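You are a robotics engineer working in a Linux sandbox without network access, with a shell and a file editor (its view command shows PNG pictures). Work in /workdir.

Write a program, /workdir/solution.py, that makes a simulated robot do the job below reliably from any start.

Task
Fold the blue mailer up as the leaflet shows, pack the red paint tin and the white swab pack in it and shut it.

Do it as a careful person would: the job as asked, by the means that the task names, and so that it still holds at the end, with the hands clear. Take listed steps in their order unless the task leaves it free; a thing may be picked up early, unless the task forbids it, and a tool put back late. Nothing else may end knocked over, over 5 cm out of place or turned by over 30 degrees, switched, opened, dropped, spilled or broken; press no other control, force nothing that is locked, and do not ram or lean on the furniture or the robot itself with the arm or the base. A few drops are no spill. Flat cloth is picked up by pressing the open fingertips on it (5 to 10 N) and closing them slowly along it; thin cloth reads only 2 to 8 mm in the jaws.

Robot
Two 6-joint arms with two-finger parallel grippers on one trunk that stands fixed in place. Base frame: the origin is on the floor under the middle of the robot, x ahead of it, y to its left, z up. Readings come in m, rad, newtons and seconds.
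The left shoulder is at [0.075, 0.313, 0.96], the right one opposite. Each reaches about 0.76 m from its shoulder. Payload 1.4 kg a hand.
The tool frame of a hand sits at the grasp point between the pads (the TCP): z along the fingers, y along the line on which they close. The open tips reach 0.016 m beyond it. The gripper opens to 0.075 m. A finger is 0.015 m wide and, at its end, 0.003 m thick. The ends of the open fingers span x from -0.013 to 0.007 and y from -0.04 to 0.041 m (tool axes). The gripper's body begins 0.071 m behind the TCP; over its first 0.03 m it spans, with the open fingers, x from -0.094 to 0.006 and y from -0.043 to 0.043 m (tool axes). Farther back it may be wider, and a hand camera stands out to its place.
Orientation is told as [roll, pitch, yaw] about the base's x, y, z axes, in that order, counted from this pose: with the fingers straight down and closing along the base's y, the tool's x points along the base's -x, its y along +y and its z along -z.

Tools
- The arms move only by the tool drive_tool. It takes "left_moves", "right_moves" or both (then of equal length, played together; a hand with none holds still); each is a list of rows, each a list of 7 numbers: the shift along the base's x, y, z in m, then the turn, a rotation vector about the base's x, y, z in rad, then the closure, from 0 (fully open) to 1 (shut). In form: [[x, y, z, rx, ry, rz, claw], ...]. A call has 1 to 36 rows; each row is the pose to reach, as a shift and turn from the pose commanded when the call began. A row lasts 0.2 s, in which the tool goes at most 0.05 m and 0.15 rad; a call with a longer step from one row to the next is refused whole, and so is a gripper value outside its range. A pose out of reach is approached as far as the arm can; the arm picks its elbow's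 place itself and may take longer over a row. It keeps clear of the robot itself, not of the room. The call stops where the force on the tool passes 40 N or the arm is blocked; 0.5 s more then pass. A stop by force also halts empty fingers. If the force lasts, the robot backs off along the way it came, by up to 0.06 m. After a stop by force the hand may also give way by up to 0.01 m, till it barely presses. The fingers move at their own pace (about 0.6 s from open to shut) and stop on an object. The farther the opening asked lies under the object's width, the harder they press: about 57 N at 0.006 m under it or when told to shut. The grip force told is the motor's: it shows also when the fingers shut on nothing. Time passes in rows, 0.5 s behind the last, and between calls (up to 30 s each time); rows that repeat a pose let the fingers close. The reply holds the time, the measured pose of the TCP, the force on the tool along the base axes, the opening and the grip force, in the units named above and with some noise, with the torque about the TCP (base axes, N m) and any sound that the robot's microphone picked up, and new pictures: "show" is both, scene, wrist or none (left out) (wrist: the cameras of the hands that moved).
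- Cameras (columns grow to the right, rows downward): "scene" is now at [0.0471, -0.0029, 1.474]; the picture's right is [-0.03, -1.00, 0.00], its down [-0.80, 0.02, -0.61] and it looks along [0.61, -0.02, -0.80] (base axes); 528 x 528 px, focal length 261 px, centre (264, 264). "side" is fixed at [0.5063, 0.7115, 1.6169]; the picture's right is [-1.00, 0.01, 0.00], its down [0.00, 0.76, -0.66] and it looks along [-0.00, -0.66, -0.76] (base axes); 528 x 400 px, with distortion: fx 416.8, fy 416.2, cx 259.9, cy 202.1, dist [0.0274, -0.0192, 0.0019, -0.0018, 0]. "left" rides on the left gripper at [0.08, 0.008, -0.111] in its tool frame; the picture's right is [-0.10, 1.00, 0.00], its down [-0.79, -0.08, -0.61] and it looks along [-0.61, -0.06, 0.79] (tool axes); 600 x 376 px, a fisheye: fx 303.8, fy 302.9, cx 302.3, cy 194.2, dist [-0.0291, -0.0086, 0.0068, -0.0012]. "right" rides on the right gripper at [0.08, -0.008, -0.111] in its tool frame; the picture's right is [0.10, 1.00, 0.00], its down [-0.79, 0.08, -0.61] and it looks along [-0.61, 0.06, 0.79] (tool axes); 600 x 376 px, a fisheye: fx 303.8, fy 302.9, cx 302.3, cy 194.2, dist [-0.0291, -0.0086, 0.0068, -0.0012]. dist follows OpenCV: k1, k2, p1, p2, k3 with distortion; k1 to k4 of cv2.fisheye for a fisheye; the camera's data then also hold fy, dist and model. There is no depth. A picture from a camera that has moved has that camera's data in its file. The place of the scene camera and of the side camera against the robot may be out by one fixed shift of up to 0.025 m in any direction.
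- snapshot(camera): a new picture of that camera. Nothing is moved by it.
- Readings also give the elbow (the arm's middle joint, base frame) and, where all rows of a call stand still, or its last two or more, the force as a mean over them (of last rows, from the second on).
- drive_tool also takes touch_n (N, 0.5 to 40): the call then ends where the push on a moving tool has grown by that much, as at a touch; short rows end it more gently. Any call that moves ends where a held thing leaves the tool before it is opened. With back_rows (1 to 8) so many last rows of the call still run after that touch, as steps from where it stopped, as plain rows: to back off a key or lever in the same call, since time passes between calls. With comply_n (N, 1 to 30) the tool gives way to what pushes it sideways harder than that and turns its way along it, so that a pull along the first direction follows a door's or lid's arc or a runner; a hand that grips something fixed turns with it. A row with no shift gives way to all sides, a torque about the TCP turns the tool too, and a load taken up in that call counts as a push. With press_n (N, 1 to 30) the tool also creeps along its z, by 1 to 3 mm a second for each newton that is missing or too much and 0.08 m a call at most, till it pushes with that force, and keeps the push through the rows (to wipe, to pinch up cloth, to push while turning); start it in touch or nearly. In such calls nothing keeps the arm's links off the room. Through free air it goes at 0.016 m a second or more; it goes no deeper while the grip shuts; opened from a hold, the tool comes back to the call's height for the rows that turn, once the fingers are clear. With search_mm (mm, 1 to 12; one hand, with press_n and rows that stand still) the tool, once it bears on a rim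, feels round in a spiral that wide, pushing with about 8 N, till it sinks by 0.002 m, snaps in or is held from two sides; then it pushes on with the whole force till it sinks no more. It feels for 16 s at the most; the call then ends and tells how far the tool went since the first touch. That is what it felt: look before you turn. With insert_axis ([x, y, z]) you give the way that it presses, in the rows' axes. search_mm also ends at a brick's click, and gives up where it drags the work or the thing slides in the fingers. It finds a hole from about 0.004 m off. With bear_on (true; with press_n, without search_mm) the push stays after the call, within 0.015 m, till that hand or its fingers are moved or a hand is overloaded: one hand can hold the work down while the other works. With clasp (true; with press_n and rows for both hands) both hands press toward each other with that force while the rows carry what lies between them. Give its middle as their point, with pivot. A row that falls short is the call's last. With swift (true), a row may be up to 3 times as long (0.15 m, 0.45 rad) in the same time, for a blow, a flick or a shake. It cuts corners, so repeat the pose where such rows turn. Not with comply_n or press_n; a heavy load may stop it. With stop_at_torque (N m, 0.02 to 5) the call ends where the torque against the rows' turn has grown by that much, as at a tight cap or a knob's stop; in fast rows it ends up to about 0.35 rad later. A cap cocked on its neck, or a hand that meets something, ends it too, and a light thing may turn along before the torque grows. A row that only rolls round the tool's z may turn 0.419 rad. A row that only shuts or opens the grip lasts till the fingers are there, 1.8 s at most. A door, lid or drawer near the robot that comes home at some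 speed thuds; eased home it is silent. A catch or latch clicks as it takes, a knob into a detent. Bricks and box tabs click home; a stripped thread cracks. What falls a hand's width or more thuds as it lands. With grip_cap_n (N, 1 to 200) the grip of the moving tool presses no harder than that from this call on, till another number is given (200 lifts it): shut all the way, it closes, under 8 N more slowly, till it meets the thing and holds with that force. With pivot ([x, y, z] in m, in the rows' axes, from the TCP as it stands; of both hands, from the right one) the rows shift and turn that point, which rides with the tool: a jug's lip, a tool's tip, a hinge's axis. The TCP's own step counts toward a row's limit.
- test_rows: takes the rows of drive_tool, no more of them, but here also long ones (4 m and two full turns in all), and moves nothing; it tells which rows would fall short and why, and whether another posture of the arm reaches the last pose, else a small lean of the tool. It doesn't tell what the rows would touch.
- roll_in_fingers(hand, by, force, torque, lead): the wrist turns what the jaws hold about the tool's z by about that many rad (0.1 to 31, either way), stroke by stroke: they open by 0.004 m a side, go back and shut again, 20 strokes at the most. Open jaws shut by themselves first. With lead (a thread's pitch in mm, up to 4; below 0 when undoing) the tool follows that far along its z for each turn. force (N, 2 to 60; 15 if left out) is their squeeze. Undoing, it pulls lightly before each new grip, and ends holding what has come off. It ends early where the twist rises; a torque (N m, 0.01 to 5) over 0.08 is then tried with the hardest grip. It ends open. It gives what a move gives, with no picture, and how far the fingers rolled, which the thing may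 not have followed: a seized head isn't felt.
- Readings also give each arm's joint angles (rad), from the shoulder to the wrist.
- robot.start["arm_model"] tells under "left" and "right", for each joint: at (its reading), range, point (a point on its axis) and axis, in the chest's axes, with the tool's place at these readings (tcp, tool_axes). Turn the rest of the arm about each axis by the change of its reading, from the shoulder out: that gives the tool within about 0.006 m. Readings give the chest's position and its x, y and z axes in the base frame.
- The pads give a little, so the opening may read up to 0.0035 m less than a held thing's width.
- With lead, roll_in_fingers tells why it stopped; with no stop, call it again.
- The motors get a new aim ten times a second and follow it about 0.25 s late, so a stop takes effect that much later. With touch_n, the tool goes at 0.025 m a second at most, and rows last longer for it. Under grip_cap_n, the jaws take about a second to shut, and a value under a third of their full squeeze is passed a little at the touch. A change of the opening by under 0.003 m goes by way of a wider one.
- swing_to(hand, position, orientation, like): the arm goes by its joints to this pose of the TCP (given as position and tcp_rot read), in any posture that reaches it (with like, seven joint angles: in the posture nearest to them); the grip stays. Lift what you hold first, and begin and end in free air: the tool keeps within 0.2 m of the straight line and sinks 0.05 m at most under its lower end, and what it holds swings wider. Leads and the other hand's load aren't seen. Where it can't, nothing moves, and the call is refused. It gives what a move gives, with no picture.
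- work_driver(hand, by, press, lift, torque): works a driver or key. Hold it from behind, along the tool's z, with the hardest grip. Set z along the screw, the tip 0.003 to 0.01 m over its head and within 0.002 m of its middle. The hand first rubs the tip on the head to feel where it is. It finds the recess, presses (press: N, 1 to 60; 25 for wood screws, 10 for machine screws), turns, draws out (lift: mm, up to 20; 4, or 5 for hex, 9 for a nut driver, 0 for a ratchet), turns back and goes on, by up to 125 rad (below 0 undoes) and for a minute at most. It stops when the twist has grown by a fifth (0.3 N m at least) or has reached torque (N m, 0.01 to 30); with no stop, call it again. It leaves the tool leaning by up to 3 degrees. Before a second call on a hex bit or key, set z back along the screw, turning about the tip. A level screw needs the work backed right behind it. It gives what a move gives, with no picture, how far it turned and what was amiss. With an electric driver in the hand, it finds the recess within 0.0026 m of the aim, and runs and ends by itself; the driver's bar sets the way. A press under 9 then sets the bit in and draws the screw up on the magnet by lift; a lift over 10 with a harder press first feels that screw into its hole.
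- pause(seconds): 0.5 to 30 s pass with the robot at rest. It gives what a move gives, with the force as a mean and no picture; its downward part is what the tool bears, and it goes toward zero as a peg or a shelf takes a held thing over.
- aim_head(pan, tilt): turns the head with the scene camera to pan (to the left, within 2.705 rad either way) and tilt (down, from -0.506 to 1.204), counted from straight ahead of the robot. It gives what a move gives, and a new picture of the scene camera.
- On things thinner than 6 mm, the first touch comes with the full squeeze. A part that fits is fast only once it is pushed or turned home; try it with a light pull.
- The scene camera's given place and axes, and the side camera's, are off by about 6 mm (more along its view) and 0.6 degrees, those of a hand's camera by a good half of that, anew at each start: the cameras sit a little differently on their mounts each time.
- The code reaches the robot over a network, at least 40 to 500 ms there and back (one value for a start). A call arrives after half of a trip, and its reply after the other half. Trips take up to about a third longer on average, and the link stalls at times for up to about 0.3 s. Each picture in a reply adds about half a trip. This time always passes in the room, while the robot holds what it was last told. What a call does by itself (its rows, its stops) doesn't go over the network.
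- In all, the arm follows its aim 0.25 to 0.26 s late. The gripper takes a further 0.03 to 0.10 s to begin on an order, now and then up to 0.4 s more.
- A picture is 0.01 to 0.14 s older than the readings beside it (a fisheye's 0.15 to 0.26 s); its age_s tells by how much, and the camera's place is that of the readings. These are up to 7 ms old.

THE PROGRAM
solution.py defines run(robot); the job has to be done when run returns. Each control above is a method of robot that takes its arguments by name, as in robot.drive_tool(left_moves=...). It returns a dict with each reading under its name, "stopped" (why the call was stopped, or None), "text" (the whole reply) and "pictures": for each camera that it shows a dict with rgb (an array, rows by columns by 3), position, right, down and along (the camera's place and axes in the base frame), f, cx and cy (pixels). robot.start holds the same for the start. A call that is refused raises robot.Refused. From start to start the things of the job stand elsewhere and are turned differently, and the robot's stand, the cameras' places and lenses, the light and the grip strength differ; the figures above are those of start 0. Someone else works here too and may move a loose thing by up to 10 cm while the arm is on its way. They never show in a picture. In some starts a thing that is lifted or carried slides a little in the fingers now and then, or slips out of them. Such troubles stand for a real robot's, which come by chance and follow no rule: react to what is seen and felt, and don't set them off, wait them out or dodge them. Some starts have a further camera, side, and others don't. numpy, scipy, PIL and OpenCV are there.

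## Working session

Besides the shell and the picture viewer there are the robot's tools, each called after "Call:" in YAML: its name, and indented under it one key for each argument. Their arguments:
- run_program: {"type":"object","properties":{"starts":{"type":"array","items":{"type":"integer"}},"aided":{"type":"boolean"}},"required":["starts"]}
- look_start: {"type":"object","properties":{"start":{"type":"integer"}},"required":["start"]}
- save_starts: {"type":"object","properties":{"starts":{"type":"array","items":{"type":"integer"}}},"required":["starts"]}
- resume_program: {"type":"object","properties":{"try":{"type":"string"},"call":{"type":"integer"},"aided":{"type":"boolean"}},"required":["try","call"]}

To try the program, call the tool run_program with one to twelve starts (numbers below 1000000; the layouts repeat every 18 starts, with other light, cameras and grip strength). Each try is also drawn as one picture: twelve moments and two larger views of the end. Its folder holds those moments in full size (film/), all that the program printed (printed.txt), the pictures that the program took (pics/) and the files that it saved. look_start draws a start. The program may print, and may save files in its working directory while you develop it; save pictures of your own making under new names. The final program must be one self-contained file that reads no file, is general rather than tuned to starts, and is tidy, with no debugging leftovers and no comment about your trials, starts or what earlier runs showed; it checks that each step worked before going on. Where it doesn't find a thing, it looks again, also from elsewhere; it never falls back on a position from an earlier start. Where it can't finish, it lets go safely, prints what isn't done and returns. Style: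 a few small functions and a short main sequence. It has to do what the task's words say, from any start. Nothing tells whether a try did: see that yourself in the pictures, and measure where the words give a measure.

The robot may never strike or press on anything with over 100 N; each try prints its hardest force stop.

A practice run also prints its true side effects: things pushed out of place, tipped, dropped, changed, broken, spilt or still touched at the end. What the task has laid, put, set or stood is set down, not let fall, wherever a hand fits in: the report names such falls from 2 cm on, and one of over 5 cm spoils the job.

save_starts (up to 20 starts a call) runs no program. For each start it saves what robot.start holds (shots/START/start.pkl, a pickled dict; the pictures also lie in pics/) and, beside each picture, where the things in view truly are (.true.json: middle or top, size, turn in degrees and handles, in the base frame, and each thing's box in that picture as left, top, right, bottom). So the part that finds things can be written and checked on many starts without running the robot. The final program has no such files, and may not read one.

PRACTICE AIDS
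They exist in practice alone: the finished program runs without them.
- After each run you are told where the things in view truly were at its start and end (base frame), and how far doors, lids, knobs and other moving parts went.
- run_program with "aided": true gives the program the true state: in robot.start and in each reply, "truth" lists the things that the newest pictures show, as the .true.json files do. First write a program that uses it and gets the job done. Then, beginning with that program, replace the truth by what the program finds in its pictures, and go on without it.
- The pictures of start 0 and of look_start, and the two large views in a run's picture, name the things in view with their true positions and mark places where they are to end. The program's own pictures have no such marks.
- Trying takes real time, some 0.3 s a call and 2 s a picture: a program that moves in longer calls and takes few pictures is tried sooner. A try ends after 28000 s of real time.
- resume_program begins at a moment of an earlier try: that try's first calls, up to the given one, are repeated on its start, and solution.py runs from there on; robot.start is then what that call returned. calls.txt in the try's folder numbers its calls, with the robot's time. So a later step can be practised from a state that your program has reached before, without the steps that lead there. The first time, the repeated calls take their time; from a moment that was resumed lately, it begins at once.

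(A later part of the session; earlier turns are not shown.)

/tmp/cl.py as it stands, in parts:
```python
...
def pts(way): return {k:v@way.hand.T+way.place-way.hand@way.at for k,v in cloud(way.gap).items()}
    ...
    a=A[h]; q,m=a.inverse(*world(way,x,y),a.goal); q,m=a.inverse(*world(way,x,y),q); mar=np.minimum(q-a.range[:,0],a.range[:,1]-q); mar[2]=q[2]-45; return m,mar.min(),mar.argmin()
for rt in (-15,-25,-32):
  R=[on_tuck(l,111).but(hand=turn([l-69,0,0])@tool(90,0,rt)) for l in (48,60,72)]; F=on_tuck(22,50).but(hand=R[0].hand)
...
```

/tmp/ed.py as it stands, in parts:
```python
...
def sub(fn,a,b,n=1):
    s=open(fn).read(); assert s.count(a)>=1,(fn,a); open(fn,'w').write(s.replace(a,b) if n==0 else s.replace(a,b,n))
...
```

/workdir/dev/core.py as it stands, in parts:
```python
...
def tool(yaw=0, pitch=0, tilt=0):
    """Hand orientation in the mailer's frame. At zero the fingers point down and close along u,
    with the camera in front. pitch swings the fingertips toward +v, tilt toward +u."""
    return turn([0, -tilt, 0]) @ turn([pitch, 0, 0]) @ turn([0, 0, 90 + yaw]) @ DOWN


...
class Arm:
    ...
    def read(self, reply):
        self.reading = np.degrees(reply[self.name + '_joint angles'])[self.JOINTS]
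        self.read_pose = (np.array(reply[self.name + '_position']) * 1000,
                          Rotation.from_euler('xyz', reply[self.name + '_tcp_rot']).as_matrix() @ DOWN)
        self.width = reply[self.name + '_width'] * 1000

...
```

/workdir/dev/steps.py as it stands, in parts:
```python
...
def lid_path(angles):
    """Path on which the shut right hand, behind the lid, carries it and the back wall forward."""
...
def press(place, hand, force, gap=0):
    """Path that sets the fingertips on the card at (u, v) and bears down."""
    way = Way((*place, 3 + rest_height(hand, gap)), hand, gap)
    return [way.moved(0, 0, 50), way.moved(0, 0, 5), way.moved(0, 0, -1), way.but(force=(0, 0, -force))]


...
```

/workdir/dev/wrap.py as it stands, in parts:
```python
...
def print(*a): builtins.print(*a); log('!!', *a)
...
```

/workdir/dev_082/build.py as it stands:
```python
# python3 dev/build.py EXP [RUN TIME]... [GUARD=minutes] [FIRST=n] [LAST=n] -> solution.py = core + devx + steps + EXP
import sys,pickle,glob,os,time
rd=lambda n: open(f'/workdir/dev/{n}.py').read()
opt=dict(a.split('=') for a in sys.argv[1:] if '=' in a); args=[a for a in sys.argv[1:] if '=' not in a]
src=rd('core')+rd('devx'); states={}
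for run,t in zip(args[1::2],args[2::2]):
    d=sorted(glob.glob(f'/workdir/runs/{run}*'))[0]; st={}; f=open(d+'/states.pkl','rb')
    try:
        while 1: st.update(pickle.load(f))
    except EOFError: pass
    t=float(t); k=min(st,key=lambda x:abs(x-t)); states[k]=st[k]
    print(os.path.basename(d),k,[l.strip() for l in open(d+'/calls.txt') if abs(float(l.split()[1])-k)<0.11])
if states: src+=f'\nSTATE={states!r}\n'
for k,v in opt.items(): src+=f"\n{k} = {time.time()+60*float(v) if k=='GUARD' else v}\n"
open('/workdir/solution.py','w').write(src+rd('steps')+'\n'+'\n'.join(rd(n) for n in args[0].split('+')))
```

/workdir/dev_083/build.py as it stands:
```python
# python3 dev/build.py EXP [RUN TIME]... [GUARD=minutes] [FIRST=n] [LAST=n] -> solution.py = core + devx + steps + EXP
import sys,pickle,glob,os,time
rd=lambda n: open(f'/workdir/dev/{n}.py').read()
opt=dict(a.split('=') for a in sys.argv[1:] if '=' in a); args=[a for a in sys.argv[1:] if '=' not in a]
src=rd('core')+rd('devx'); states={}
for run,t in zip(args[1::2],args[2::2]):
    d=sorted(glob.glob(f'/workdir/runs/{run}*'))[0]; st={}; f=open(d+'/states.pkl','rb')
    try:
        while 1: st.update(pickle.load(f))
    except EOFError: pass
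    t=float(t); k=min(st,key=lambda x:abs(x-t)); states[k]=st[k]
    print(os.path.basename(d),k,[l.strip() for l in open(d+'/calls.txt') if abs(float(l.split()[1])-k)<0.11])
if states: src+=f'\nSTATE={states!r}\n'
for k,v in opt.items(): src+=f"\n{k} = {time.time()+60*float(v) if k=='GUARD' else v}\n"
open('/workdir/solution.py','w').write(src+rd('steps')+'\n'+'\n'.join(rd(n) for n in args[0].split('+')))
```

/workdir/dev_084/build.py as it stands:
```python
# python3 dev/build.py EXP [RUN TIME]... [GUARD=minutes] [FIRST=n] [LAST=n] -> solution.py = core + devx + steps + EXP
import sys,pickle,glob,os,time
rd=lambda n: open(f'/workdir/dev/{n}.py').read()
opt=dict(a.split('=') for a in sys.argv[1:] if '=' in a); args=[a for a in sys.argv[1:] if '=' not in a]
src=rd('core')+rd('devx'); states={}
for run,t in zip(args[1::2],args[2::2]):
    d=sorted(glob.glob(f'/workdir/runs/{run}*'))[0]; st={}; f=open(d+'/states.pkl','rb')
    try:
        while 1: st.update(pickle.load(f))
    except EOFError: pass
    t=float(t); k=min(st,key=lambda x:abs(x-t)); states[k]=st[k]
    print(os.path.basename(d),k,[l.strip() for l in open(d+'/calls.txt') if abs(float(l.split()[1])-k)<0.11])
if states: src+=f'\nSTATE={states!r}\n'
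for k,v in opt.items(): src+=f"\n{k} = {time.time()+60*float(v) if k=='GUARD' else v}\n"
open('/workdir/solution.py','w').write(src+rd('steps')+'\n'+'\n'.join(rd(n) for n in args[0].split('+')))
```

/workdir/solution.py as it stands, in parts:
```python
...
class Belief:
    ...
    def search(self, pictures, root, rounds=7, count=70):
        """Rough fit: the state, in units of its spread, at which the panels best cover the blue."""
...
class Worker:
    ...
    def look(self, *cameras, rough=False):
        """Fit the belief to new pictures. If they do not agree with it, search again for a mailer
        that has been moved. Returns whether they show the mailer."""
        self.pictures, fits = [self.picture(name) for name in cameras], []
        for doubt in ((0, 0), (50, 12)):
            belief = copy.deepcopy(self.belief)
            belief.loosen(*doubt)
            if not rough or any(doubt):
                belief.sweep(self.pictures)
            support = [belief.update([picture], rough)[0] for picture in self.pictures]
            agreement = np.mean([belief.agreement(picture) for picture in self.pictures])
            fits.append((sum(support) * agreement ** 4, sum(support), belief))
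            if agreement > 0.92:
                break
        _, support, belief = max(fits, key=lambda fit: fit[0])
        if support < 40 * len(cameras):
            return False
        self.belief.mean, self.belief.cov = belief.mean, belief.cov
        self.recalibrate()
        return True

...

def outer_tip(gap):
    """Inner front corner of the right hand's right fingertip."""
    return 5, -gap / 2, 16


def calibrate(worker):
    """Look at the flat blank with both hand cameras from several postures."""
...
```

```bash
cd /workdir; cat > /tmp/c2.py <<'E'
src=open('/tmp/cl.py').read(); exec(src[:src.index('for rt in')])
for u,pitch,tilt in ((-38,6,5),(-38,10,5),(-38,10,12),(-46,10,5),(-38,14,5)):
    P=pts(press((u,-8),tool(-90,pitch,tilt),20)[-1]); out=[]
    for w in lid_path([50,60,70,80,90]):
        Q=pts(w); out.append(min((round(cKDTree(P[a]).query(Q[b])[0].min()),a,b) for a in P for b in Q))
    print(u,pitch,tilt,out)
E
python3 /tmp/c2.py; grep -n -B4 -A3 'stopped in' runs/084_start70/out.txt | cut -c1-150
```

```text
-38 6 5 [(100, 'body', 'cam'), (91, 'body', 'tip'), (72, 'body', 'tip'), (52, 'body', 'tip'), (33, 'body', 'tip')]
-38 10 5 [(100, 'body', 'cam'), (98, 'body', 'tip'), (78, 'body', 'tip'), (58, 'body', 'tip'), (38, 'body', 'tip')]
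-38 10 12 [(113, 'body', 'cam'), (102, 'body', 'tip'), (82, 'body', 'tip'), (62, 'body', 'tip'), (44, 'body', 'tip')]
-46 10 5 [(108, 'body', 'cam'), (99, 'body', 'tip'), (80, 'body', 'tip'), (60, 'body', 'tip'), (41, 'body', 'tip')]
-38 14 5 [(101, 'body', 'cam'), (104, 'body', 'cam'), (85, 'body', 'tip'), (65, 'body', 'tip'), (45, 'body', 'tip')]
187-SNAP 392 372 -103 -87.0 rbe=92 ri=71 ro=90
188-t=394.8/1010 R 94,-30,70 e -1,-4,-1 F 2,-1,0 w8.4 L e 0,0,0
189-t=395.8/1014 R 93,-30,71 e 0,-4,-1 F -1,-1,-1 w12.4 L e 0,0,0
190-t=396.8/1017 R 93,33,24 e 0,0,0 F 0,0,-2 w8.9 L e 0,0,0
191:   >> stopped in row 2 (left hand): the force on the tool passed its limit at 40 N (the readings are from after the stop); the commanded pose is n
192-t=403.7/1037 R 96,-30,70 e 1,-4,-3 F 2,-2,1 w8.9 L e 1,1,0
193-t=404.8/1040 R 95,-29,71 e 2,-3,-2 F 0,0,2 w12.7 L e 1,1,0
194-t=406.0/1044 R 96,-28,72 e 1,-2,-2 F 1,-2,0 w9.3 L e 1,1,0
```

```bash
cd /workdir; python3 - <<'E'
exec(open('/tmp/ed.py').read())
sub(C,"support < 40 * len(cameras)","support < 35 * len(cameras)")
sub(S,'''def outer_tip(gap):
    """Inner front corner of the right hand's right fingertip."""
    return 5, -gap / 2, 16


''','')
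E
python3 dev/build.py main; timeout 200 python3 dev/dry.py 16 q 2>&1 | tail -4; tail -3 /tmp/dry16/out.txt | cut -c1-150
cat > /tmp/names.py <<'E'
import symtable,builtins,sys
src=open('/workdir/solution.py').read(); G={}; 
import os; os.chdir('/tmp'); exec(src,G)
def walk(t):
    for s in t.get_symbols():
        if s.is_global() and s.is_referenced() and s.get_name() not in G and not hasattr(builtins,s.get_name()): print('UNDEFINED',t.get_name(),s.get_name())
    for c in t.get_children(): walk(c)
walk(symtable.symtable(src,'s','exec'))
import re
print(sorted(a for a in set(re.findall(r'\bworker\.(\w+)',src)) if not re.search(r'def %s\(|self\.%s\b'%(a,a),src)))
E
python3 dev/final.py log; python3 /tmp/names.py; sed -n '/^def leg\|    def leg/,/return rows/p' solution.py | tail -14; sed -n '/^def turn_top/,/^def turn_over_p/p' solution.py | tail -14; sed -n '/^def run/,/^# ----/p' solution.py; cp -r dev dev_087
```

```text
time 548
t=536.0/5 R 8,-33,65 e 0,0,0 F 0,0,0 w75.0 L -2,67,48 e 0,0,0 F 0,0,0 w3.0
t=543.4/5 R 205,50,110 e 0,0,0 F 0,0,0 w3.0
t=547.6/5 L -205,50,110 e 0,0,0 F 0,0,0 w3.0
UNDEFINED top panel
UNDEFINED top outline
[]
                                for name, end in ends.items())))
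        rows = []
        for share in np.arange(1, count + 1) / count:
            row = {}
            for name, end in ends.items():
                arm, start = self.arms[name], starts[name]
                place = start.place + share * (end.place - start.place)
                force = start.force + share * (end.force - start.force)
                aim = arm.step(origin + frame @ place, frame @ turn(share * swings[name]) @ start.hand,
                               frame @ force, start.at)
                arm.gap = start.gap + share * (end.gap - start.gap)
                row[name] = (*aim, arm.gap)
            rows.append(row)
        return rows

    tops, top, push = np.arange(-10, 121, 10), 0, 4
    bearings = [bearing(pose(angle, 0).place) for angle in tops]
    for _ in range(12):
        work(worker, name, [pose(min(top + 20, 100), push).but(force=pose(top + 8, push).force)], speed=6)
        track(worker)
        last, top = top, np.interp(bearing(worker.tip(name, worker.arms[name].at)), bearings, tops)
        if top > 90 or top > 80 and top < last + 7:
            return
        push = min(8, push + 1.2) if top < last + 7 else max(4, push - 1.2)
    raise Mishap('the side wall does not turn over')


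def turn_over_propped(worker, name):
def run(robot):
    worker = Worker(robot)
    try:
        lay_out(worker)
        for failure, *step in STEPS:
            attempt(worker, failure, *step)
    except Trouble as trouble:
        print('Not done:', trouble)
        withdraw(worker)


# ---- logging wrapper (makes no robot call of its own)
```

Call:
run_program:
  starts: [81,69,74,77,58,61,47,52,62,37,39,53]

```text
start 81: the program ran to its end; ended at 162 s after 97 calls; force stops 0; side effects: none; picture: runs/087_start81/film.png
truly, at the start (base frame, m): blue mailer middle [0.291, 0.026, 0.741], turned -127.0 degrees; red paint tin middle [0.37, 0.338, 0.749], turned 151.0 degrees; blue mailer inside top [0.294, 0.023, 0.743], turned -127.0 degrees; white swab pack middle [0.255, -0.275, 0.75], turned 14.0 degrees; blue mailer left wall top middle [0.391, 0.158, 0.741], turned to 0.0 degrees (shut 90.0, open 0.0); blue mailer left outer wall middle [0.37, 0.13, 0.741], turned to -0.0 degrees (shut 90.0, open 0.0); blue mailer left inner wall middle [0.413, 0.187, 0.741], turned to 0.0 degrees (shut 90.0, open 0.0); blue mailer left front ear middle [0.292, 0.177, 0.741], turned to -0.0 degrees (shut 90.0, open 0.0); blue mailer right back ear middle [0.289, -0.126, 0.741], turned to 0.0 degrees (shut 90.0, open 0.0); blue mailer right outer wall middle [0.211, -0.079, 0.741], turned to -0.0 degrees (shut 90.0, open 0.0); blue mailer left back ear middle [0.436, 0.068, 0.741], turned to 0.0 degrees (shut 90.0, open 0.0); blue mailer right wall top middle [0.19, -0.107, 0.741], turned to 0.0 degrees (shut 90.0, open 0.0); blue mailer back wall middle [0.364, -0.03, 0.741], turned to -0.0 degrees (shut 90.0, open 0.0); blue mailer right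 inner wall middle [0.168, -0.135, 0.741], turned to 0.0 degrees (shut 90.0, open 0.0); blue mailer front wall middle [0.218, 0.081, 0.741], turned to 0.0 degrees (shut 90.0, open 0.0); blue mailer right front ear middle [0.145, -0.016, 0.741], turned to -0.0 degrees (shut 90.0, open 0.0)
truly, at the end (base frame, m): blue mailer middle [0.282, -0.003, 0.742], turned -90.0 degrees; red paint tin middle [0.41, 0.313, 0.749], turned 180.0 degrees; blue mailer inside top [0.286, -0.003, 0.743], turned -90.0 degrees; white swab pack middle [0.418, -0.317, 0.75], turned 0.0 degrees; blue mailer right inner wall middle [0.283, -0.205, 0.742], turned to 0.0 degrees (shut 90.0, open 0.0); blue mailer left inner wall middle [0.282, 0.2, 0.742], turned to -0.0 degrees (shut 90.0, open 0.0); blue mailer right wall top middle [0.283, -0.169, 0.742], turned to 0.0 degrees (shut 90.0, open 0.0); blue mailer left wall top middle [0.282, 0.164, 0.742], turned to 0.0 degrees (shut 90.0, open 0.0); blue mailer right outer wall middle [0.283, -0.134, 0.742], turned to 0.0 degrees (shut 90.0, open 0.0); blue mailer left outer wall middle [0.282, 0.128, 0.742], turned to -0.0 degrees (shut 90.0, open 0.0); blue mailer right front ear middle [0.193, -0.124, 0.742], turned to 0.0 degrees (shut 90.0, open 0.0); blue mailer left front ear middle [0.192, 0.118, 0.742], turned to 0.0 degrees (shut 90.0, open 0.0); blue mailer right back ear middle [0.373, -0.124, 0.742], turned to 1.1 degrees (shut 90.0, open 0.0); blue mailer left back ear middle [0.372, 0.119, 0.742], turned to 1.4 degrees (shut 90.0, open 0.0); blue mailer right lid wing middle [0.465, -0.105, 0.76], turned to 48.1 degrees (shut 90.0, open 0.0); blue mailer left lid wing middle [0.464, 0.109, 0.742], turned to 0.4 degrees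 (shut 90.0, open 0.0)
truly, parts that move: blue mailer left wall top turns from 90 (shut) to 0 (open) degrees: 0 at the start, 0 to 0 on the way, 0 at the end; blue mailer left outer wall turns from 90 (shut) to 0 (open) degrees: -0 at the start, -0 to -0 on the way, -0 at the end; blue mailer left inner wall turns from 90 (shut) to 0 (open) degrees: 0 at the start, 0 to 0 on the way, -0 at the end; blue mailer left front ear turns from 90 (shut) to 0 (open) degrees: -0 at the start, -0 to -0 on the way, 0 at the end; blue mailer right back ear turns from 90 (shut) to 0 (open) degrees: 0 at the start, 0 to 1.7 on the way, 1.1 at the end; blue mailer right outer wall turns from 90 (shut) to 0 (open) degrees: -0 at the start, -0 to -0 on the way, 0 at the end; blue mailer left back ear turns from 90 (shut) to 0 (open) degrees: 0 at the start, 0 to 3.9 on the way, 1.4 at the end; blue mailer right wall top turns from 90 (shut) to 0 (open) degrees: 0 at the start, 0 to 0 on the way, 0 at the end
Not done: the mailer does not slide into place

start 69: the program ran to its end; ended at 651 s after 292 calls; force stops 1, the hardest at 41 N; side effects: none; picture: runs/087_start69/film.png
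truly, at the start (base frame, m): blue mailer middle [0.284, -0.054, 0.741], turned -54.0 degrees; red paint tin middle [0.442, 0.273, 0.749], turned -134.0 degrees; blue mailer inside top [0.288, -0.052, 0.743], turned -54.0 degrees; white swab pack middle [0.258, -0.412, 0.75], turned -158.0 degrees; blue mailer left back ear middle [0.286, 0.097, 0.741], turned to 0.0 degrees (shut 90.0, open 0.0); blue mailer left lid wing middle [0.367, 0.142, 0.741], turned to 0.0 degrees (shut 90.0, open 0.0); blue mailer back wall middle [0.359, -0.001, 0.741], turned to -0.0 degrees (shut 90.0, open 0.0); blue mailer lid middle [0.431, 0.052, 0.741], turned to -0.0 degrees (shut 90.0, open 0.0); blue mailer left outer wall middle [0.207, 0.052, 0.741], turned to -0.0 degrees (shut 90.0, open 0.0); blue mailer left wall top middle [0.186, 0.081, 0.741], turned to 0.0 degrees (shut 90.0, open 0.0); blue mailer left inner wall middle [0.166, 0.109, 0.741], turned to 0.0 degrees (shut 90.0, open 0.0); blue mailer tuck flap middle [0.501, 0.103, 0.741], turned to -0.0 degrees (shut 90.0, open 0.0); blue mailer right front ear middle [0.282, -0.205, 0.741], turned to -0.0 degrees (shut 90.0, open 0.0); blue mailer right outer wall middle [0.361, -0.16, 0.741], turned to -0.0 degrees (shut 90.0, open 0.0); blue mailer front wall middle [0.21, -0.108, 0.741], turned to 0.0 degrees (shut 90.0, open 0.0); blue mailer right wall top middle [0.382, -0.19, 0.741], turned to 0.0 degrees (shut 90.0, open 0.0)
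truly, at the end (base frame, m): blue mailer middle [0.332, 0.002, 0.741], turned -95.0 degrees; red paint tin middle [0.331, 0.007, 0.752], turned 85.0 degrees; blue mailer inside top [0.336, 0.001, 0.743], turned -95.0 degrees; white swab pack middle [0.326, -0.009, 0.772], turned -94.0 degrees; blue mailer left wall top middle [0.341, 0.096, 0.807], turned to 85.0 degrees (shut 90.0, open 0.0); blue mailer left back ear middle [0.373, 0.093, 0.772], turned to 89.5 degrees (shut 90.0, open 0.0); blue mailer right back ear middle [0.355, -0.096, 0.772], turned to 89.5 degrees (shut 90.0, open 0.0); blue mailer right wall top middle [0.324, -0.093, 0.807], turned to 81.2 degrees (shut 90.0, open 0.0); blue mailer left outer wall middle [0.341, 0.1, 0.774], turned to 89.6 degrees (shut 90.0, open 0.0); blue mailer left lid wing middle [0.339, 0.089, 0.783], turned to 89.0 degrees (shut 90.0, open 0.0); blue mailer left inner wall middle [0.34, 0.093, 0.775], turned to 94.3 degrees (shut 90.0, open 0.0); blue mailer right outer wall middle [0.323, -0.097, 0.774], turned to 89.6 degrees (shut 90.0, open 0.0); blue mailer right lid wing middle [0.324, -0.085, 0.783], turned to 89.0 degrees (shut 90.0, open 0.0); blue mailer right inner wall middle [0.324, -0.09, 0.776], turned to 98.1 degrees (shut 90.0, open 0.0); blue mailer left front ear middle [0.304, 0.099, 0.775], turned to 89.9 degrees (shut 90.0, open 0.0); blue mailer right front ear middle [0.287, -0.09, 0.775], turned to 89.8 degrees (shut 90.0, open 0.0)
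truly, parts that move: blue mailer left back ear turns from 90 (shut) to 0 (open) degrees: 0 at the start, -4.7 to 171.9 on the way, 89.5 at the end; blue mailer left lid wing turns from 90 (shut) to 0 (open) degrees: 0 at the start, -0.3 to 168.8 on the way, 89 at the end; blue mailer back wall turns from 90 (shut) to 0 (open) degrees: -0 at the start, -0 to 138.8 on the way, 91.2 at the end; blue mailer lid turns from 90 (shut) to 0 (open) degrees: -0 at the start, -16 to 88.1 on the way, 88.1 at the end; blue mailer left outer wall turns from 90 (shut) to 0 (open) degrees: -0 at the start, -0.2 to 90.4 on the way, 89.6 at the end; blue mailer left wall top turns from 90 (shut) to 0 (open) degrees: 0 at the start, 0 to 91.4 on the way, 85 at the end; blue mailer left inner wall turns from 90 (shut) to 0 (open) degrees: 0 at the start, 0 to 112.9 on the way, 94.3 at the end; blue mailer tuck flap turns from 90 (shut) to 0 (open) degrees: -0 at the start, -0.9 to 114.6 on the way, 90.8 at the end

start 74: the program ran to its end; ended at 40 s after 30 calls; force stops 0; side effects: none; picture: runs/087_start74/film.png
truly, at the start (base frame, m): blue mailer middle [0.433, 0.067, 0.741], turned -72.0 degrees; red paint tin middle [0.683, 0.327, 0.749], turned 3.0 degrees; blue mailer inside top [0.437, 0.068, 0.743], turned -72.0 degrees; white swab pack middle [0.563, -0.296, 0.75], turned -104.0 degrees; blue mailer left inner wall middle [0.37, 0.259, 0.741], turned to 0.0 degrees (shut 90.0, open 0.0); blue mailer left wall top middle [0.381, 0.226, 0.741], turned to 0.0 degrees (shut 90.0, open 0.0); blue mailer left outer wall middle [0.392, 0.192, 0.741], turned to -0.0 degrees (shut 90.0, open 0.0); blue mailer left front ear middle [0.31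, 0.155, 0.741], turned to -0.0 degrees (shut 90.0, open 0.0); blue mailer right front ear middle [0.385, -0.076, 0.741], turned to -0.0 degrees (shut 90.0, open 0.0); blue mailer right inner wall middle [0.495, -0.125, 0.741], turned to 0.0 degrees (shut 90.0, open 0.0); blue mailer left back ear middle [0.481, 0.21, 0.741], turned to 0.0 degrees (shut 90.0, open 0.0)
truly, at the end (base frame, m): blue mailer middle [0.433, 0.067, 0.741], turned -72.0 degrees; red paint tin middle [0.683, 0.327, 0.749], turned 3.0 degrees; blue mailer inside top [0.437, 0.068, 0.743], turned -72.0 degrees; white swab pack middle [0.563, -0.296, 0.75], turned -104.0 degrees; blue mailer left wall top middle [0.381, 0.226, 0.741], turned to 0.0 degrees (shut 90.0, open 0.0); blue mailer left outer wall middle [0.392, 0.192, 0.741], turned to -0.0 degrees (shut 90.0, open 0.0); blue mailer left inner wall middle [0.37, 0.259, 0.741], turned to 0.0 degrees (shut 90.0, open 0.0); blue mailer left front ear middle [0.31, 0.155, 0.741], turned to -0.0 degrees (shut 90.0, open 0.0); blue mailer left back ear middle [0.481, 0.21, 0.741], turned to 0.0 degrees (shut 90.0, open 0.0); blue mailer right front ear middle [0.385, -0.076, 0.741], turned to -0.0 degrees (shut 90.0, open 0.0); blue mailer front wall middle [0.346, 0.039, 0.741], turned to 0.0 degrees (shut 90.0, open 0.0); blue mailer right inner wall middle [0.495, -0.125, 0.741], turned to 0.0 degrees (shut 90.0, open 0.0); blue mailer right wall top middle [0.485, -0.092, 0.741], turned to 0.0 degrees (shut 90.0, open 0.0); blue mailer right outer wall middle [0.473, -0.057, 0.741], turned to -0.0 degrees (shut 90.0, open 0.0); blue mailer back wall middle [0.52, 0.096, 0.741], turned to -0.0 degrees (shut 90.0, open 0.0); blue mailer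 left lid wing middle [0.572, 0.229, 0.741], turned to 0.0 degrees (shut 90.0, open 0.0)
truly, parts that move: blue mailer left inner wall turns from 90 (shut) to 0 (open) degrees: 0 at the start, 0 to 0 on the way, 0 at the end; blue mailer left wall top turns from 90 (shut) to 0 (open) degrees: 0 at the start, 0 to 0 on the way, 0 at the end; blue mailer left outer wall turns from 90 (shut) to 0 (open) degrees: -0 at the start, -0 to -0 on the way, -0 at the end; blue mailer left front ear turns from 90 (shut) to 0 (open) degrees: -0 at the start, -0 to -0 on the way, -0 at the end; blue mailer right front ear turns from 90 (shut) to 0 (open) degrees: -0 at the start, -0 to -0 on the way, -0 at the end; blue mailer right inner wall turns from 90 (shut) to 0 (open) degrees: 0 at the start, 0 to 0 on the way, 0 at the end; blue mailer left back ear turns from 90 (shut) to 0 (open) degrees: 0 at the start, 0 to 0 on the way, 0 at the end; blue mailer right wall top turns from 90 (shut) to 0 (open) degrees: 0 at the start, 0 to 0 on the way, 0 at the end
Not done: the tin is not to be seen

start 77: the program ran to its end; ended at 616 s after 321 calls; force stops 0; side effects: none; picture: runs/087_start77/film.png
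truly, at the start (base frame, m): blue mailer middle [0.426, -0.192, 0.741], turned -102.0 degrees; red paint tin middle [0.59, 0.192, 0.749], turned -26.0 degrees; blue mailer inside top [0.43, -0.193, 0.743], turned -102.0 degrees; white swab pack middle [0.512, -0.47, 0.75], turned -49.0 degrees; blue mailer right inner wall middle [0.383, -0.39, 0.741], turned to 0.0 degrees (shut 90.0, open 0.0); blue mailer right wall top middle [0.391, -0.355, 0.741], turned to 0.0 degrees (shut 90.0, open 0.0); blue mailer right front ear middle [0.312, -0.291, 0.741], turned to -0.0 degrees (shut 90.0, open 0.0); blue mailer right outer wall middle [0.398, -0.32, 0.741], turned to -0.0 degrees (shut 90.0, open 0.0); measuring jug middle [0.67, 0.55, 0.982], turned 100.0 degrees; sponge middle [0.55, 0.71, 0.926]; blue mailer right back ear middle [0.488, -0.33, 0.741], turned to 0.0 degrees (shut 90.0, open 0.0); top sink unit drawer middle [0.597, 0.681, 0.787], slid to 0.0 (shut 0.0, open 0.475)
truly, at the end (base frame, m): blue mailer middle [0.345, -0.074, 0.741], turned -103.0 degrees; red paint tin middle [0.346, -0.066, 0.752], turned -104.0 degrees; blue mailer inside top [0.348, -0.075, 0.743], turned -103.0 degrees; white swab pack middle [0.342, -0.082, 0.772], turned 77.0 degrees; blue mailer left wall top middle [0.366, 0.019, 0.807], turned to 86.3 degrees (shut 90.0, open 0.0); blue mailer left back ear middle [0.4, 0.011, 0.774], turned to 89.5 degrees (shut 90.0, open 0.0); blue mailer right back ear middle [0.357, -0.174, 0.774], turned to 89.5 degrees (shut 90.0, open 0.0); blue mailer left outer wall middle [0.367, 0.022, 0.774], turned to 89.5 degrees (shut 90.0, open 0.0); blue mailer left lid wing middle [0.37, 0.01, 0.78], turned to 89.1 degrees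 (shut 90.0, open 0.0); blue mailer left inner wall middle [0.365, 0.015, 0.775], turned to 93.1 degrees (shut 90.0, open 0.0); blue mailer right wall top middle [0.323, -0.167, 0.807], turned to 86.7 degrees (shut 90.0, open 0.0); blue mailer left front ear middle [0.331, 0.027, 0.775], turned to 89.5 degrees (shut 90.0, open 0.0); blue mailer right lid wing middle [0.331, -0.161, 0.78], turned to 89.1 degrees (shut 90.0, open 0.0); blue mailer right outer wall middle [0.322, -0.17, 0.774], turned to 89.5 degrees (shut 90.0, open 0.0); blue mailer right inner wall middle [0.324, -0.163, 0.775], turned to 92.7 degrees (shut 90.0, open 0.0); blue mailer right front ear middle [0.288, -0.159, 0.775], turned to 89.5 degrees (shut 90.0, open 0.0)
truly, parts that move: blue mailer right inner wall turns from 90 (shut) to 0 (open) degrees: 0 at the start, -0.1 to 107.1 on the way, 92.7 at the end; blue mailer right wall top turns from 90 (shut) to 0 (open) degrees: 0 at the start, -0.1 to 89.9 on the way, 86.7 at the end; blue mailer right front ear turns from 90 (shut) to 0 (open) degrees: -0 at the start, -1.6 to 170 on the way, 89.5 at the end; blue mailer right outer wall turns from 90 (shut) to 0 (open) degrees: -0 at the start, -0 to 90.4 on the way, 89.5 at the end; blue mailer right back ear turns from 90 (shut) to 0 (open) degrees: 0 at the start, -4.1 to 170.8 on the way, 89.5 at the end; top sink unit drawer slides from 0 (shut) to 475 (open) mm: 0 at the start, 0 to 0 on the way, 0 at the end; blue mailer left inner wall turns from 90 (shut) to 0 (open) degrees: 0 at the start, 0 to 110.9 on the way, 93.1 at the end; blue mailer left front ear turns from 90 (shut) to 0 (open) degrees: -0 at the start, -1.4 to 162.5 on the way, 89.5 at the end
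Not yet: the tin is not laid aside
Not yet: the tin is not packed

start 58: the program ran to its end; ended at 546 s after 277 calls; force stops 0; side effects: none; picture: runs/087_start58/film.png
truly, at the start (base frame, m): blue mailer middle [0.381, -0.094, 0.741], turned -108.0 degrees; red paint tin middle [0.504, 0.193, 0.749], turned -19.0 degrees; blue mailer inside top [0.385, -0.095, 0.743], turned -108.0 degrees; white swab pack middle [0.539, -0.479, 0.75], turned 26.0 degrees; blue mailer right wall top middle [0.33, -0.253, 0.741], turned to 0.0 degrees (shut 90.0, open 0.0); blue mailer right outer wall middle [0.341, -0.218, 0.741], turned to -0.0 degrees (shut 90.0, open 0.0); blue mailer right inner wall middle [0.319, -0.286, 0.741], turned to 0.0 degrees (shut 90.0, open 0.0); blue mailer right front ear middle [0.258, -0.181, 0.741], turned to -0.0 degrees (shut 90.0, open 0.0); blue mailer left front ear middle [0.333, 0.049, 0.741], turned to -0.0 degrees (shut 90.0, open 0.0); blue mailer right back ear middle [0.43, -0.237, 0.741], turned to 0.0 degrees (shut 90.0, open 0.0); blue mailer front wall middle [0.295, -0.066, 0.741], turned to 0.0 degrees (shut 90.0, open 0.0); blue mailer left outer wall middle [0.422, 0.031, 0.741], turned to -0.0 degrees (shut 90.0, open 0.0); blue mailer left wall top middle [0.433, 0.065, 0.741], turned to 0.0 degrees (shut 90.0, open 0.0); blue mailer back wall middle [0.469, -0.122, 0.741], turned to -0.0 degrees (shut 90.0, open 0.0); blue mailer left inner wall middle [0.444, 0.098, 0.741], turned to 0.0 degrees (shut 90.0, open 0.0); blue mailer right lid wing middle [0.52, -0.256, 0.741], turned to 0.0 degrees (shut 90.0, open 0.0)
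truly, at the end (base frame, m): blue mailer middle [0.336, -0.051, 0.741], turned -95.0 degrees; red paint tin middle [0.339, -0.044, 0.752], turned -96.0 degrees; blue mailer inside top [0.34, -0.052, 0.743], turned -95.0 degrees; white swab pack middle [0.337, -0.063, 0.772], turned 86.0 degrees; blue mailer left wall top middle [0.344, 0.044, 0.807], turned to 87.8 degrees (shut 90.0, open 0.0); blue mailer right back ear middle [0.363, -0.149, 0.774], turned to 89.5 degrees (shut 90.0, open 0.0); blue mailer left back ear middle [0.379, 0.041, 0.774], turned to 89.5 degrees (shut 90.0, open 0.0); blue mailer right wall top middle [0.328, -0.146, 0.807], turned to 87.9 degrees (shut 90.0, open 0.0); blue mailer left outer wall middle [0.345, 0.047, 0.774], turned to 89.5 degrees (shut 90.0, open 0.0); blue mailer left lid wing middle [0.349, 0.035, 0.781], turned to 89.0 degrees (shut 90.0, open 0.0); blue mailer left inner wall middle [0.344, 0.04, 0.775], turned to 91.6 degrees (shut 90.0, open 0.0); blue mailer right outer wall middle [0.328, -0.149, 0.774], turned to 89.5 degrees (shut 90.0, open 0.0); blue mailer right lid wing middle [0.335, -0.139, 0.781], turned to 89.0 degrees (shut 90.0, open 0.0); blue mailer right inner wall middle [0.328, -0.142, 0.775], turned to 91.5 degrees (shut 90.0, open 0.0); blue mailer left front ear middle [0.308, 0.047, 0.775], turned to 89.5 degrees (shut 90.0, open 0.0); blue mailer right front ear middle [0.292, -0.143, 0.775], turned to 89.5 degrees (shut 90.0, open 0.0)
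truly, parts that move: blue mailer right wall top turns from 90 (shut) to 0 (open) degrees: 0 at the start, 0 to 90.2 on the way, 87.9 at the end; blue mailer right outer wall turns from 90 (shut) to 0 (open) degrees: -0 at the start, -0 to 90.4 on the way, 89.5 at the end; blue mailer right inner wall turns from 90 (shut) to 0 (open) degrees: 0 at the start, 0 to 111 on the way, 91.5 at the end; blue mailer right front ear turns from 90 (shut) to 0 (open) degrees: -0 at the start, -0 to 172 on the way, 89.5 at the end; blue mailer left front ear turns from 90 (shut) to 0 (open) degrees: -0 at the start, -0 to 162.9 on the way, 89.5 at the end; blue mailer right back ear turns from 90 (shut) to 0 (open) degrees: 0 at the start, -4.4 to 171.2 on the way, 89.5 at the end; blue mailer front wall turns from 90 (shut) to 0 (open) degrees: 0 at the start, 0 to 89.3 on the way, 84 at the end; blue mailer left outer wall turns from 90 (shut) to 0 (open) degrees: -0 at the start, -0.1 to 90.4 on the way, 89.5 at the end

start 61: the program ran to its end; ended at 682 s after 284 calls; force stops 0; side effects: none; picture: runs/087_start61/film.png
truly, at the start (base frame, m): blue mailer middle [0.33, -0.05, 0.741], turned -125.0 degrees; red paint tin middle [0.36, 0.312, 0.749], turned -61.0 degrees; blue mailer inside top [0.333, -0.052, 0.743], turned -125.0 degrees; white swab pack middle [0.571, -0.321, 0.75], turned -64.0 degrees; blue mailer left front ear middle [0.325, 0.101, 0.741], turned to -0.0 degrees (shut 90.0, open 0.0); blue mailer left outer wall middle [0.405, 0.057, 0.741], turned to -0.0 degrees (shut 90.0, open 0.0); blue mailer left wall top middle [0.425, 0.087, 0.741], turned to 0.0 degrees (shut 90.0, open 0.0); blue mailer left inner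 wall middle [0.445, 0.116, 0.741], turned to 0.0 degrees (shut 90.0, open 0.0); blue mailer front wall middle [0.255, 0.002, 0.741], turned to 0.0 degrees (shut 90.0, open 0.0); blue mailer left back ear middle [0.473, -0.002, 0.741], turned to 0.0 degrees (shut 90.0, open 0.0); blue mailer back wall middle [0.405, -0.103, 0.741], turned to -0.0 degrees (shut 90.0, open 0.0); blue mailer right front ear middle [0.186, -0.098, 0.741], turned to -0.0 degrees (shut 90.0, open 0.0); blue mailer right outer wall middle [0.254, -0.157, 0.741], turned to -0.0 degrees (shut 90.0, open 0.0); blue mailer left lid wing middle [0.542, -0.063, 0.741], turned to 0.0 degrees (shut 90.0, open 0.0); blue mailer right wall top middle [0.234, -0.187, 0.741], turned to 0.0 degrees (shut 90.0, open 0.0); blue mailer right lid wing middle [0.415, -0.246, 0.741], turned to 0.0 degrees (shut 90.0, open 0.0)
truly, at the end (base frame, m): blue mailer middle [0.344, -0.009, 0.741], turned -94.0 degrees; red paint tin middle [0.348, -0.003, 0.752], turned -95.0 degrees; blue mailer inside top [0.348, -0.009, 0.743], turned -94.0 degrees; white swab pack middle [0.346, -0.017, 0.772], turned 86.0 degrees; blue mailer right back ear middle [0.372, -0.106, 0.774], turned to 89.5 degrees (shut 90.0, open 0.0); blue mailer left wall top middle [0.35, 0.086, 0.807], turned to 83.9 degrees (shut 90.0, open 0.0); blue mailer left back ear middle [0.385, 0.084, 0.774], turned to 89.5 degrees (shut 90.0, open 0.0); blue mailer right wall top middle [0.337, -0.104, 0.807], turned to 85.9 degrees (shut 90.0, open 0.0); blue mailer left outer wall middle [0.35, 0.089, 0.774], turned to 89.6 degrees (shut 90.0, open 0.0); blue mailer right outer wall middle [0.337, -0.107, 0.774], turned to 89.5 degrees (shut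 90.0, open 0.0); blue mailer left lid wing middle [0.356, 0.078, 0.78], turned to 89.1 degrees (shut 90.0, open 0.0); blue mailer right lid wing middle [0.344, -0.096, 0.78], turned to 91.1 degrees (shut 90.0, open 0.0); blue mailer left inner wall middle [0.35, 0.082, 0.775], turned to 95.4 degrees (shut 90.0, open 0.0); blue mailer right inner wall middle [0.338, -0.1, 0.775], turned to 93.5 degrees (shut 90.0, open 0.0); blue mailer left front ear middle [0.314, 0.088, 0.775], turned to 89.5 degrees (shut 90.0, open 0.0); blue mailer right front ear middle [0.301, -0.102, 0.775], turned to 89.6 degrees (shut 90.0, open 0.0)
truly, parts that move: blue mailer left front ear turns from 90 (shut) to 0 (open) degrees: -0 at the start, -0 to 165 on the way, 89.5 at the end; blue mailer left outer wall turns from 90 (shut) to 0 (open) degrees: -0 at the start, -0.1 to 90.4 on the way, 89.6 at the end; blue mailer left wall top turns from 90 (shut) to 0 (open) degrees: 0 at the start, 0 to 90.4 on the way, 83.9 at the end; blue mailer left inner wall turns from 90 (shut) to 0 (open) degrees: 0 at the start, 0 to 110.8 on the way, 95.4 at the end; blue mailer front wall turns from 90 (shut) to 0 (open) degrees: 0 at the start, 0 to 88 on the way, 83.7 at the end; blue mailer left back ear turns from 90 (shut) to 0 (open) degrees: 0 at the start, -5.5 to 172 on the way, 89.5 at the end; blue mailer back wall turns from 90 (shut) to 0 (open) degrees: -0 at the start, -0 to 139.4 on the way, 85.9 at the end; blue mailer right front ear turns from 90 (shut) to 0 (open) degrees: -0 at the start, -0 to 170.9 on the way, 89.6 at the end

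start 47: the program ran to its end; ended at 624 s after 283 calls; force stops 0; side effects: none; picture: runs/087_start47/film.png
truly, at the start (base frame, m): blue mailer middle [0.296, -0.025, 0.741], turned -75.0 degrees; red paint tin middle [0.351, 0.33, 0.749], turned -66.0 degrees; blue mailer inside top [0.3, -0.024, 0.743], turned -75.0 degrees; white swab pack middle [0.414, -0.356, 0.75], turned 127.0 degrees; blue mailer left back ear middle [0.351, 0.115, 0.741], turned to 0.0 degrees (shut 90.0, open 0.0); blue mailer left outer wall middle [0.262, 0.101, 0.741], turned to -0.0 degrees (shut 90.0, open 0.0); blue mailer left wall top middle [0.252, 0.135, 0.741], turned to 0.0 degrees (shut 90.0, open 0.0); blue mailer left inner wall middle [0.243, 0.169, 0.741], turned to 0.0 degrees (shut 90.0, open 0.0); blue mailer back wall middle [0.385, -0.001, 0.741], turned to -0.0 degrees (shut 90.0, open 0.0); blue mailer left lid wing middle [0.442, 0.13, 0.741], turned to 0.0 degrees (shut 90.0, open 0.0); blue mailer left front ear middle [0.177, 0.068, 0.741], turned to -0.0 degrees (shut 90.0, open 0.0); blue mailer right outer wall middle [0.331, -0.152, 0.741], turned to -0.0 degrees (shut 90.0, open 0.0); blue mailer right wall top middle [0.34, -0.186, 0.741], turned to 0.0 degrees (shut 90.0, open 0.0); blue mailer right front ear middle [0.241, -0.166, 0.741], turned to -0.0 degrees (shut 90.0, open 0.0); blue mailer lid middle [0.471, 0.023, 0.741], turned to -0.0 degrees (shut 90.0, open 0.0); blue mailer right inner wall middle [0.35, -0.22, 0.741], turned to 0.0 degrees (shut 90.0, open 0.0)
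truly, at the end (base frame, m): blue mailer middle [0.344, -0.002, 0.741], turned -92.0 degrees; red paint tin middle [0.343, 0.005, 0.752], turned -91.0 degrees; blue mailer inside top [0.348, -0.003, 0.743], turned -92.0 degrees; white swab pack middle [0.344, -0.005, 0.772], turned -93.0 degrees; blue mailer right wall top middle [0.34, -0.098, 0.807], turned to 87.9 degrees (shut 90.0, open 0.0); blue mailer left back ear middle [0.382, 0.091, 0.774], turned to 89.5 degrees (shut 90.0, open 0.0); blue mailer left wall top middle [0.347, 0.093, 0.807], turned to 86.0 degrees (shut 90.0, open 0.0); blue mailer left outer wall middle [0.348, 0.096, 0.774], turned to 89.5 degrees (shut 90.0, open 0.0); blue mailer right outer wall middle [0.34, -0.101, 0.774], turned to 89.5 degrees (shut 90.0, open 0.0); blue mailer right lid wing middle [0.347, -0.09, 0.78], turned to 89.6 degrees (shut 90.0, open 0.0); blue mailer left lid wing middle [0.354, 0.085, 0.78], turned to 89.1 degrees (shut 90.0, open 0.0); blue mailer right inner wall middle [0.34, -0.094, 0.775], turned to 91.4 degrees (shut 90.0, open 0.0); blue mailer left inner wall middle [0.347, 0.089, 0.775], turned to 93.3 degrees (shut 90.0, open 0.0); blue mailer left front ear middle [0.311, 0.094, 0.775], turned to 89.5 degrees (shut 90.0, open 0.0); blue mailer right front ear middle [0.304, -0.096, 0.775], turned to 89.5 degrees (shut 90.0, open 0.0); blue mailer back wall middle [0.405, -0.005, 0.774], turned to 86.0 degrees (shut 90.0, open 0.0)
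truly, parts that move: blue mailer left back ear turns from 90 (shut) to 0 (open) degrees: 0 at the start, -5.4 to 171.9 on the way, 89.5 at the end; blue mailer left outer wall turns from 90 (shut) to 0 (open) degrees: -0 at the start, -0.2 to 90.4 on the way, 89.5 at the end; blue mailer left wall top turns from 90 (shut) to 0 (open) degrees: 0 at the start, 0 to 97.8 on the way, 86 at the end; blue mailer left inner wall turns from 90 (shut) to 0 (open) degrees: 0 at the start, 0 to 111.1 on the way, 93.3 at the end; blue mailer back wall turns from 90 (shut) to 0 (open) degrees: -0 at the start, -0 to 139.4 on the way, 86 at the end; blue mailer left lid wing turns from 90 (shut) to 0 (open) degrees: 0 at the start, -0.1 to 167.3 on the way, 89.1 at the end; blue mailer left front ear turns from 90 (shut) to 0 (open) degrees: -0 at the start, -0 to 164.1 on the way, 89.5 at the end; blue mailer right outer wall turns from 90 (shut) to 0 (open) degrees: -0 at the start, -0 to 90.4 on the way, 89.5 at the end

start 52: the program ran to its end; ended at 645 s after 305 calls; force stops 0; side effects: none; picture: runs/087_start52/film.png
truly, at the start (base frame, m): blue mailer middle [0.321, -0.111, 0.741], turned -84.0 degrees; red paint tin middle [0.44, 0.133, 0.749], turned 76.0 degrees; blue mailer inside top [0.325, -0.11, 0.743], turned -84.0 degrees; white swab pack middle [0.331, -0.417, 0.75], turned -56.0 degrees; blue mailer left outer wall middle [0.307, 0.019, 0.741], turned to -0.0 degrees (shut 90.0, open 0.0); blue mailer left front ear middle [0.219, 0.0, 0.741], turned to -0.0 degrees (shut 90.0, open 0.0); blue mailer left wall top middle [0.304, 0.055, 0.741], turned to 0.0 degrees (shut 90.0, open 0.0); blue mailer left inner wall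 middle [0.3, 0.09, 0.741], turned to 0.0 degrees (shut 90.0, open 0.0); blue mailer left back ear middle [0.398, 0.019, 0.741], turned to 0.0 degrees (shut 90.0, open 0.0); blue mailer front wall middle [0.231, -0.12, 0.741], turned to 0.0 degrees (shut 90.0, open 0.0); blue mailer back wall middle [0.412, -0.101, 0.741], turned to -0.0 degrees (shut 90.0, open 0.0); blue mailer right front ear middle [0.244, -0.241, 0.741], turned to -0.0 degrees (shut 90.0, open 0.0); blue mailer right wall top middle [0.339, -0.277, 0.741], turned to 0.0 degrees (shut 90.0, open 0.0); blue mailer right inner wall middle [0.343, -0.312, 0.741], turned to 0.0 degrees (shut 90.0, open 0.0); blue mailer right outer wall middle [0.335, -0.241, 0.741], turned to -0.0 degrees (shut 90.0, open 0.0); blue mailer left lid wing middle [0.491, 0.019, 0.741], turned to 0.0 degrees (shut 90.0, open 0.0)
truly, at the end (base frame, m): blue mailer middle [0.322, -0.057, 0.741], turned -92.0 degrees; red paint tin middle [0.325, -0.051, 0.752], turned -92.0 degrees; blue mailer inside top [0.326, -0.057, 0.743], turned -92.0 degrees; white swab pack middle [0.321, -0.063, 0.772], turned 87.0 degrees; blue mailer right back ear middle [0.354, -0.154, 0.775], turned to 89.5 degrees (shut 90.0, open 0.0); blue mailer right wall top middle [0.318, -0.153, 0.807], turned to 88.2 degrees (shut 90.0, open 0.0); blue mailer left back ear middle [0.36, 0.037, 0.775], turned to 89.5 degrees (shut 90.0, open 0.0); blue mailer left wall top middle [0.325, 0.038, 0.807], turned to 86.4 degrees (shut 90.0, open 0.0); blue mailer right outer wall middle [0.318, -0.156, 0.774], turned to 89.5 degrees (shut 90.0, open 0.0); blue mailer right lid wing middle [0.326, -0.145, 0.78], turned to 89.1 degrees (shut 90.0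, open 0.0); blue mailer right inner wall middle [0.319, -0.149, 0.775], turned to 91.2 degrees (shut 90.0, open 0.0); blue mailer left outer wall middle [0.325, 0.041, 0.774], turned to 89.5 degrees (shut 90.0, open 0.0); blue mailer left lid wing middle [0.332, 0.029, 0.78], turned to 89.9 degrees (shut 90.0, open 0.0); blue mailer left inner wall middle [0.325, 0.034, 0.775], turned to 92.9 degrees (shut 90.0, open 0.0); blue mailer right front ear middle [0.282, -0.151, 0.775], turned to 89.5 degrees (shut 90.0, open 0.0); blue mailer left front ear middle [0.289, 0.039, 0.775], turned to 89.5 degrees (shut 90.0, open 0.0)
truly, parts that move: blue mailer left outer wall turns from 90 (shut) to 0 (open) degrees: -0 at the start, -0.2 to 90.4 on the way, 89.5 at the end; blue mailer left front ear turns from 90 (shut) to 0 (open) degrees: -0 at the start, -0 to 161.7 on the way, 89.5 at the end; blue mailer left wall top turns from 90 (shut) to 0 (open) degrees: 0 at the start, 0 to 98 on the way, 86.4 at the end; blue mailer left inner wall turns from 90 (shut) to 0 (open) degrees: 0 at the start, 0 to 112.4 on the way, 92.9 at the end; blue mailer left back ear turns from 90 (shut) to 0 (open) degrees: 0 at the start, -5.4 to 172 on the way, 89.5 at the end; blue mailer front wall turns from 90 (shut) to 0 (open) degrees: 0 at the start, 0 to 90.8 on the way, 84 at the end; blue mailer back wall turns from 90 (shut) to 0 (open) degrees: -0 at the start, -0 to 139.4 on the way, 85.4 at the end; blue mailer right front ear turns from 90 (shut) to 0 (open) degrees: -0 at the start, -0 to 170.4 on the way, 89.5 at the end

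start 62: the program ran to its end; ended at 653 s after 276 calls; force stops 0; side effects: none; picture: runs/087_start62/film.png
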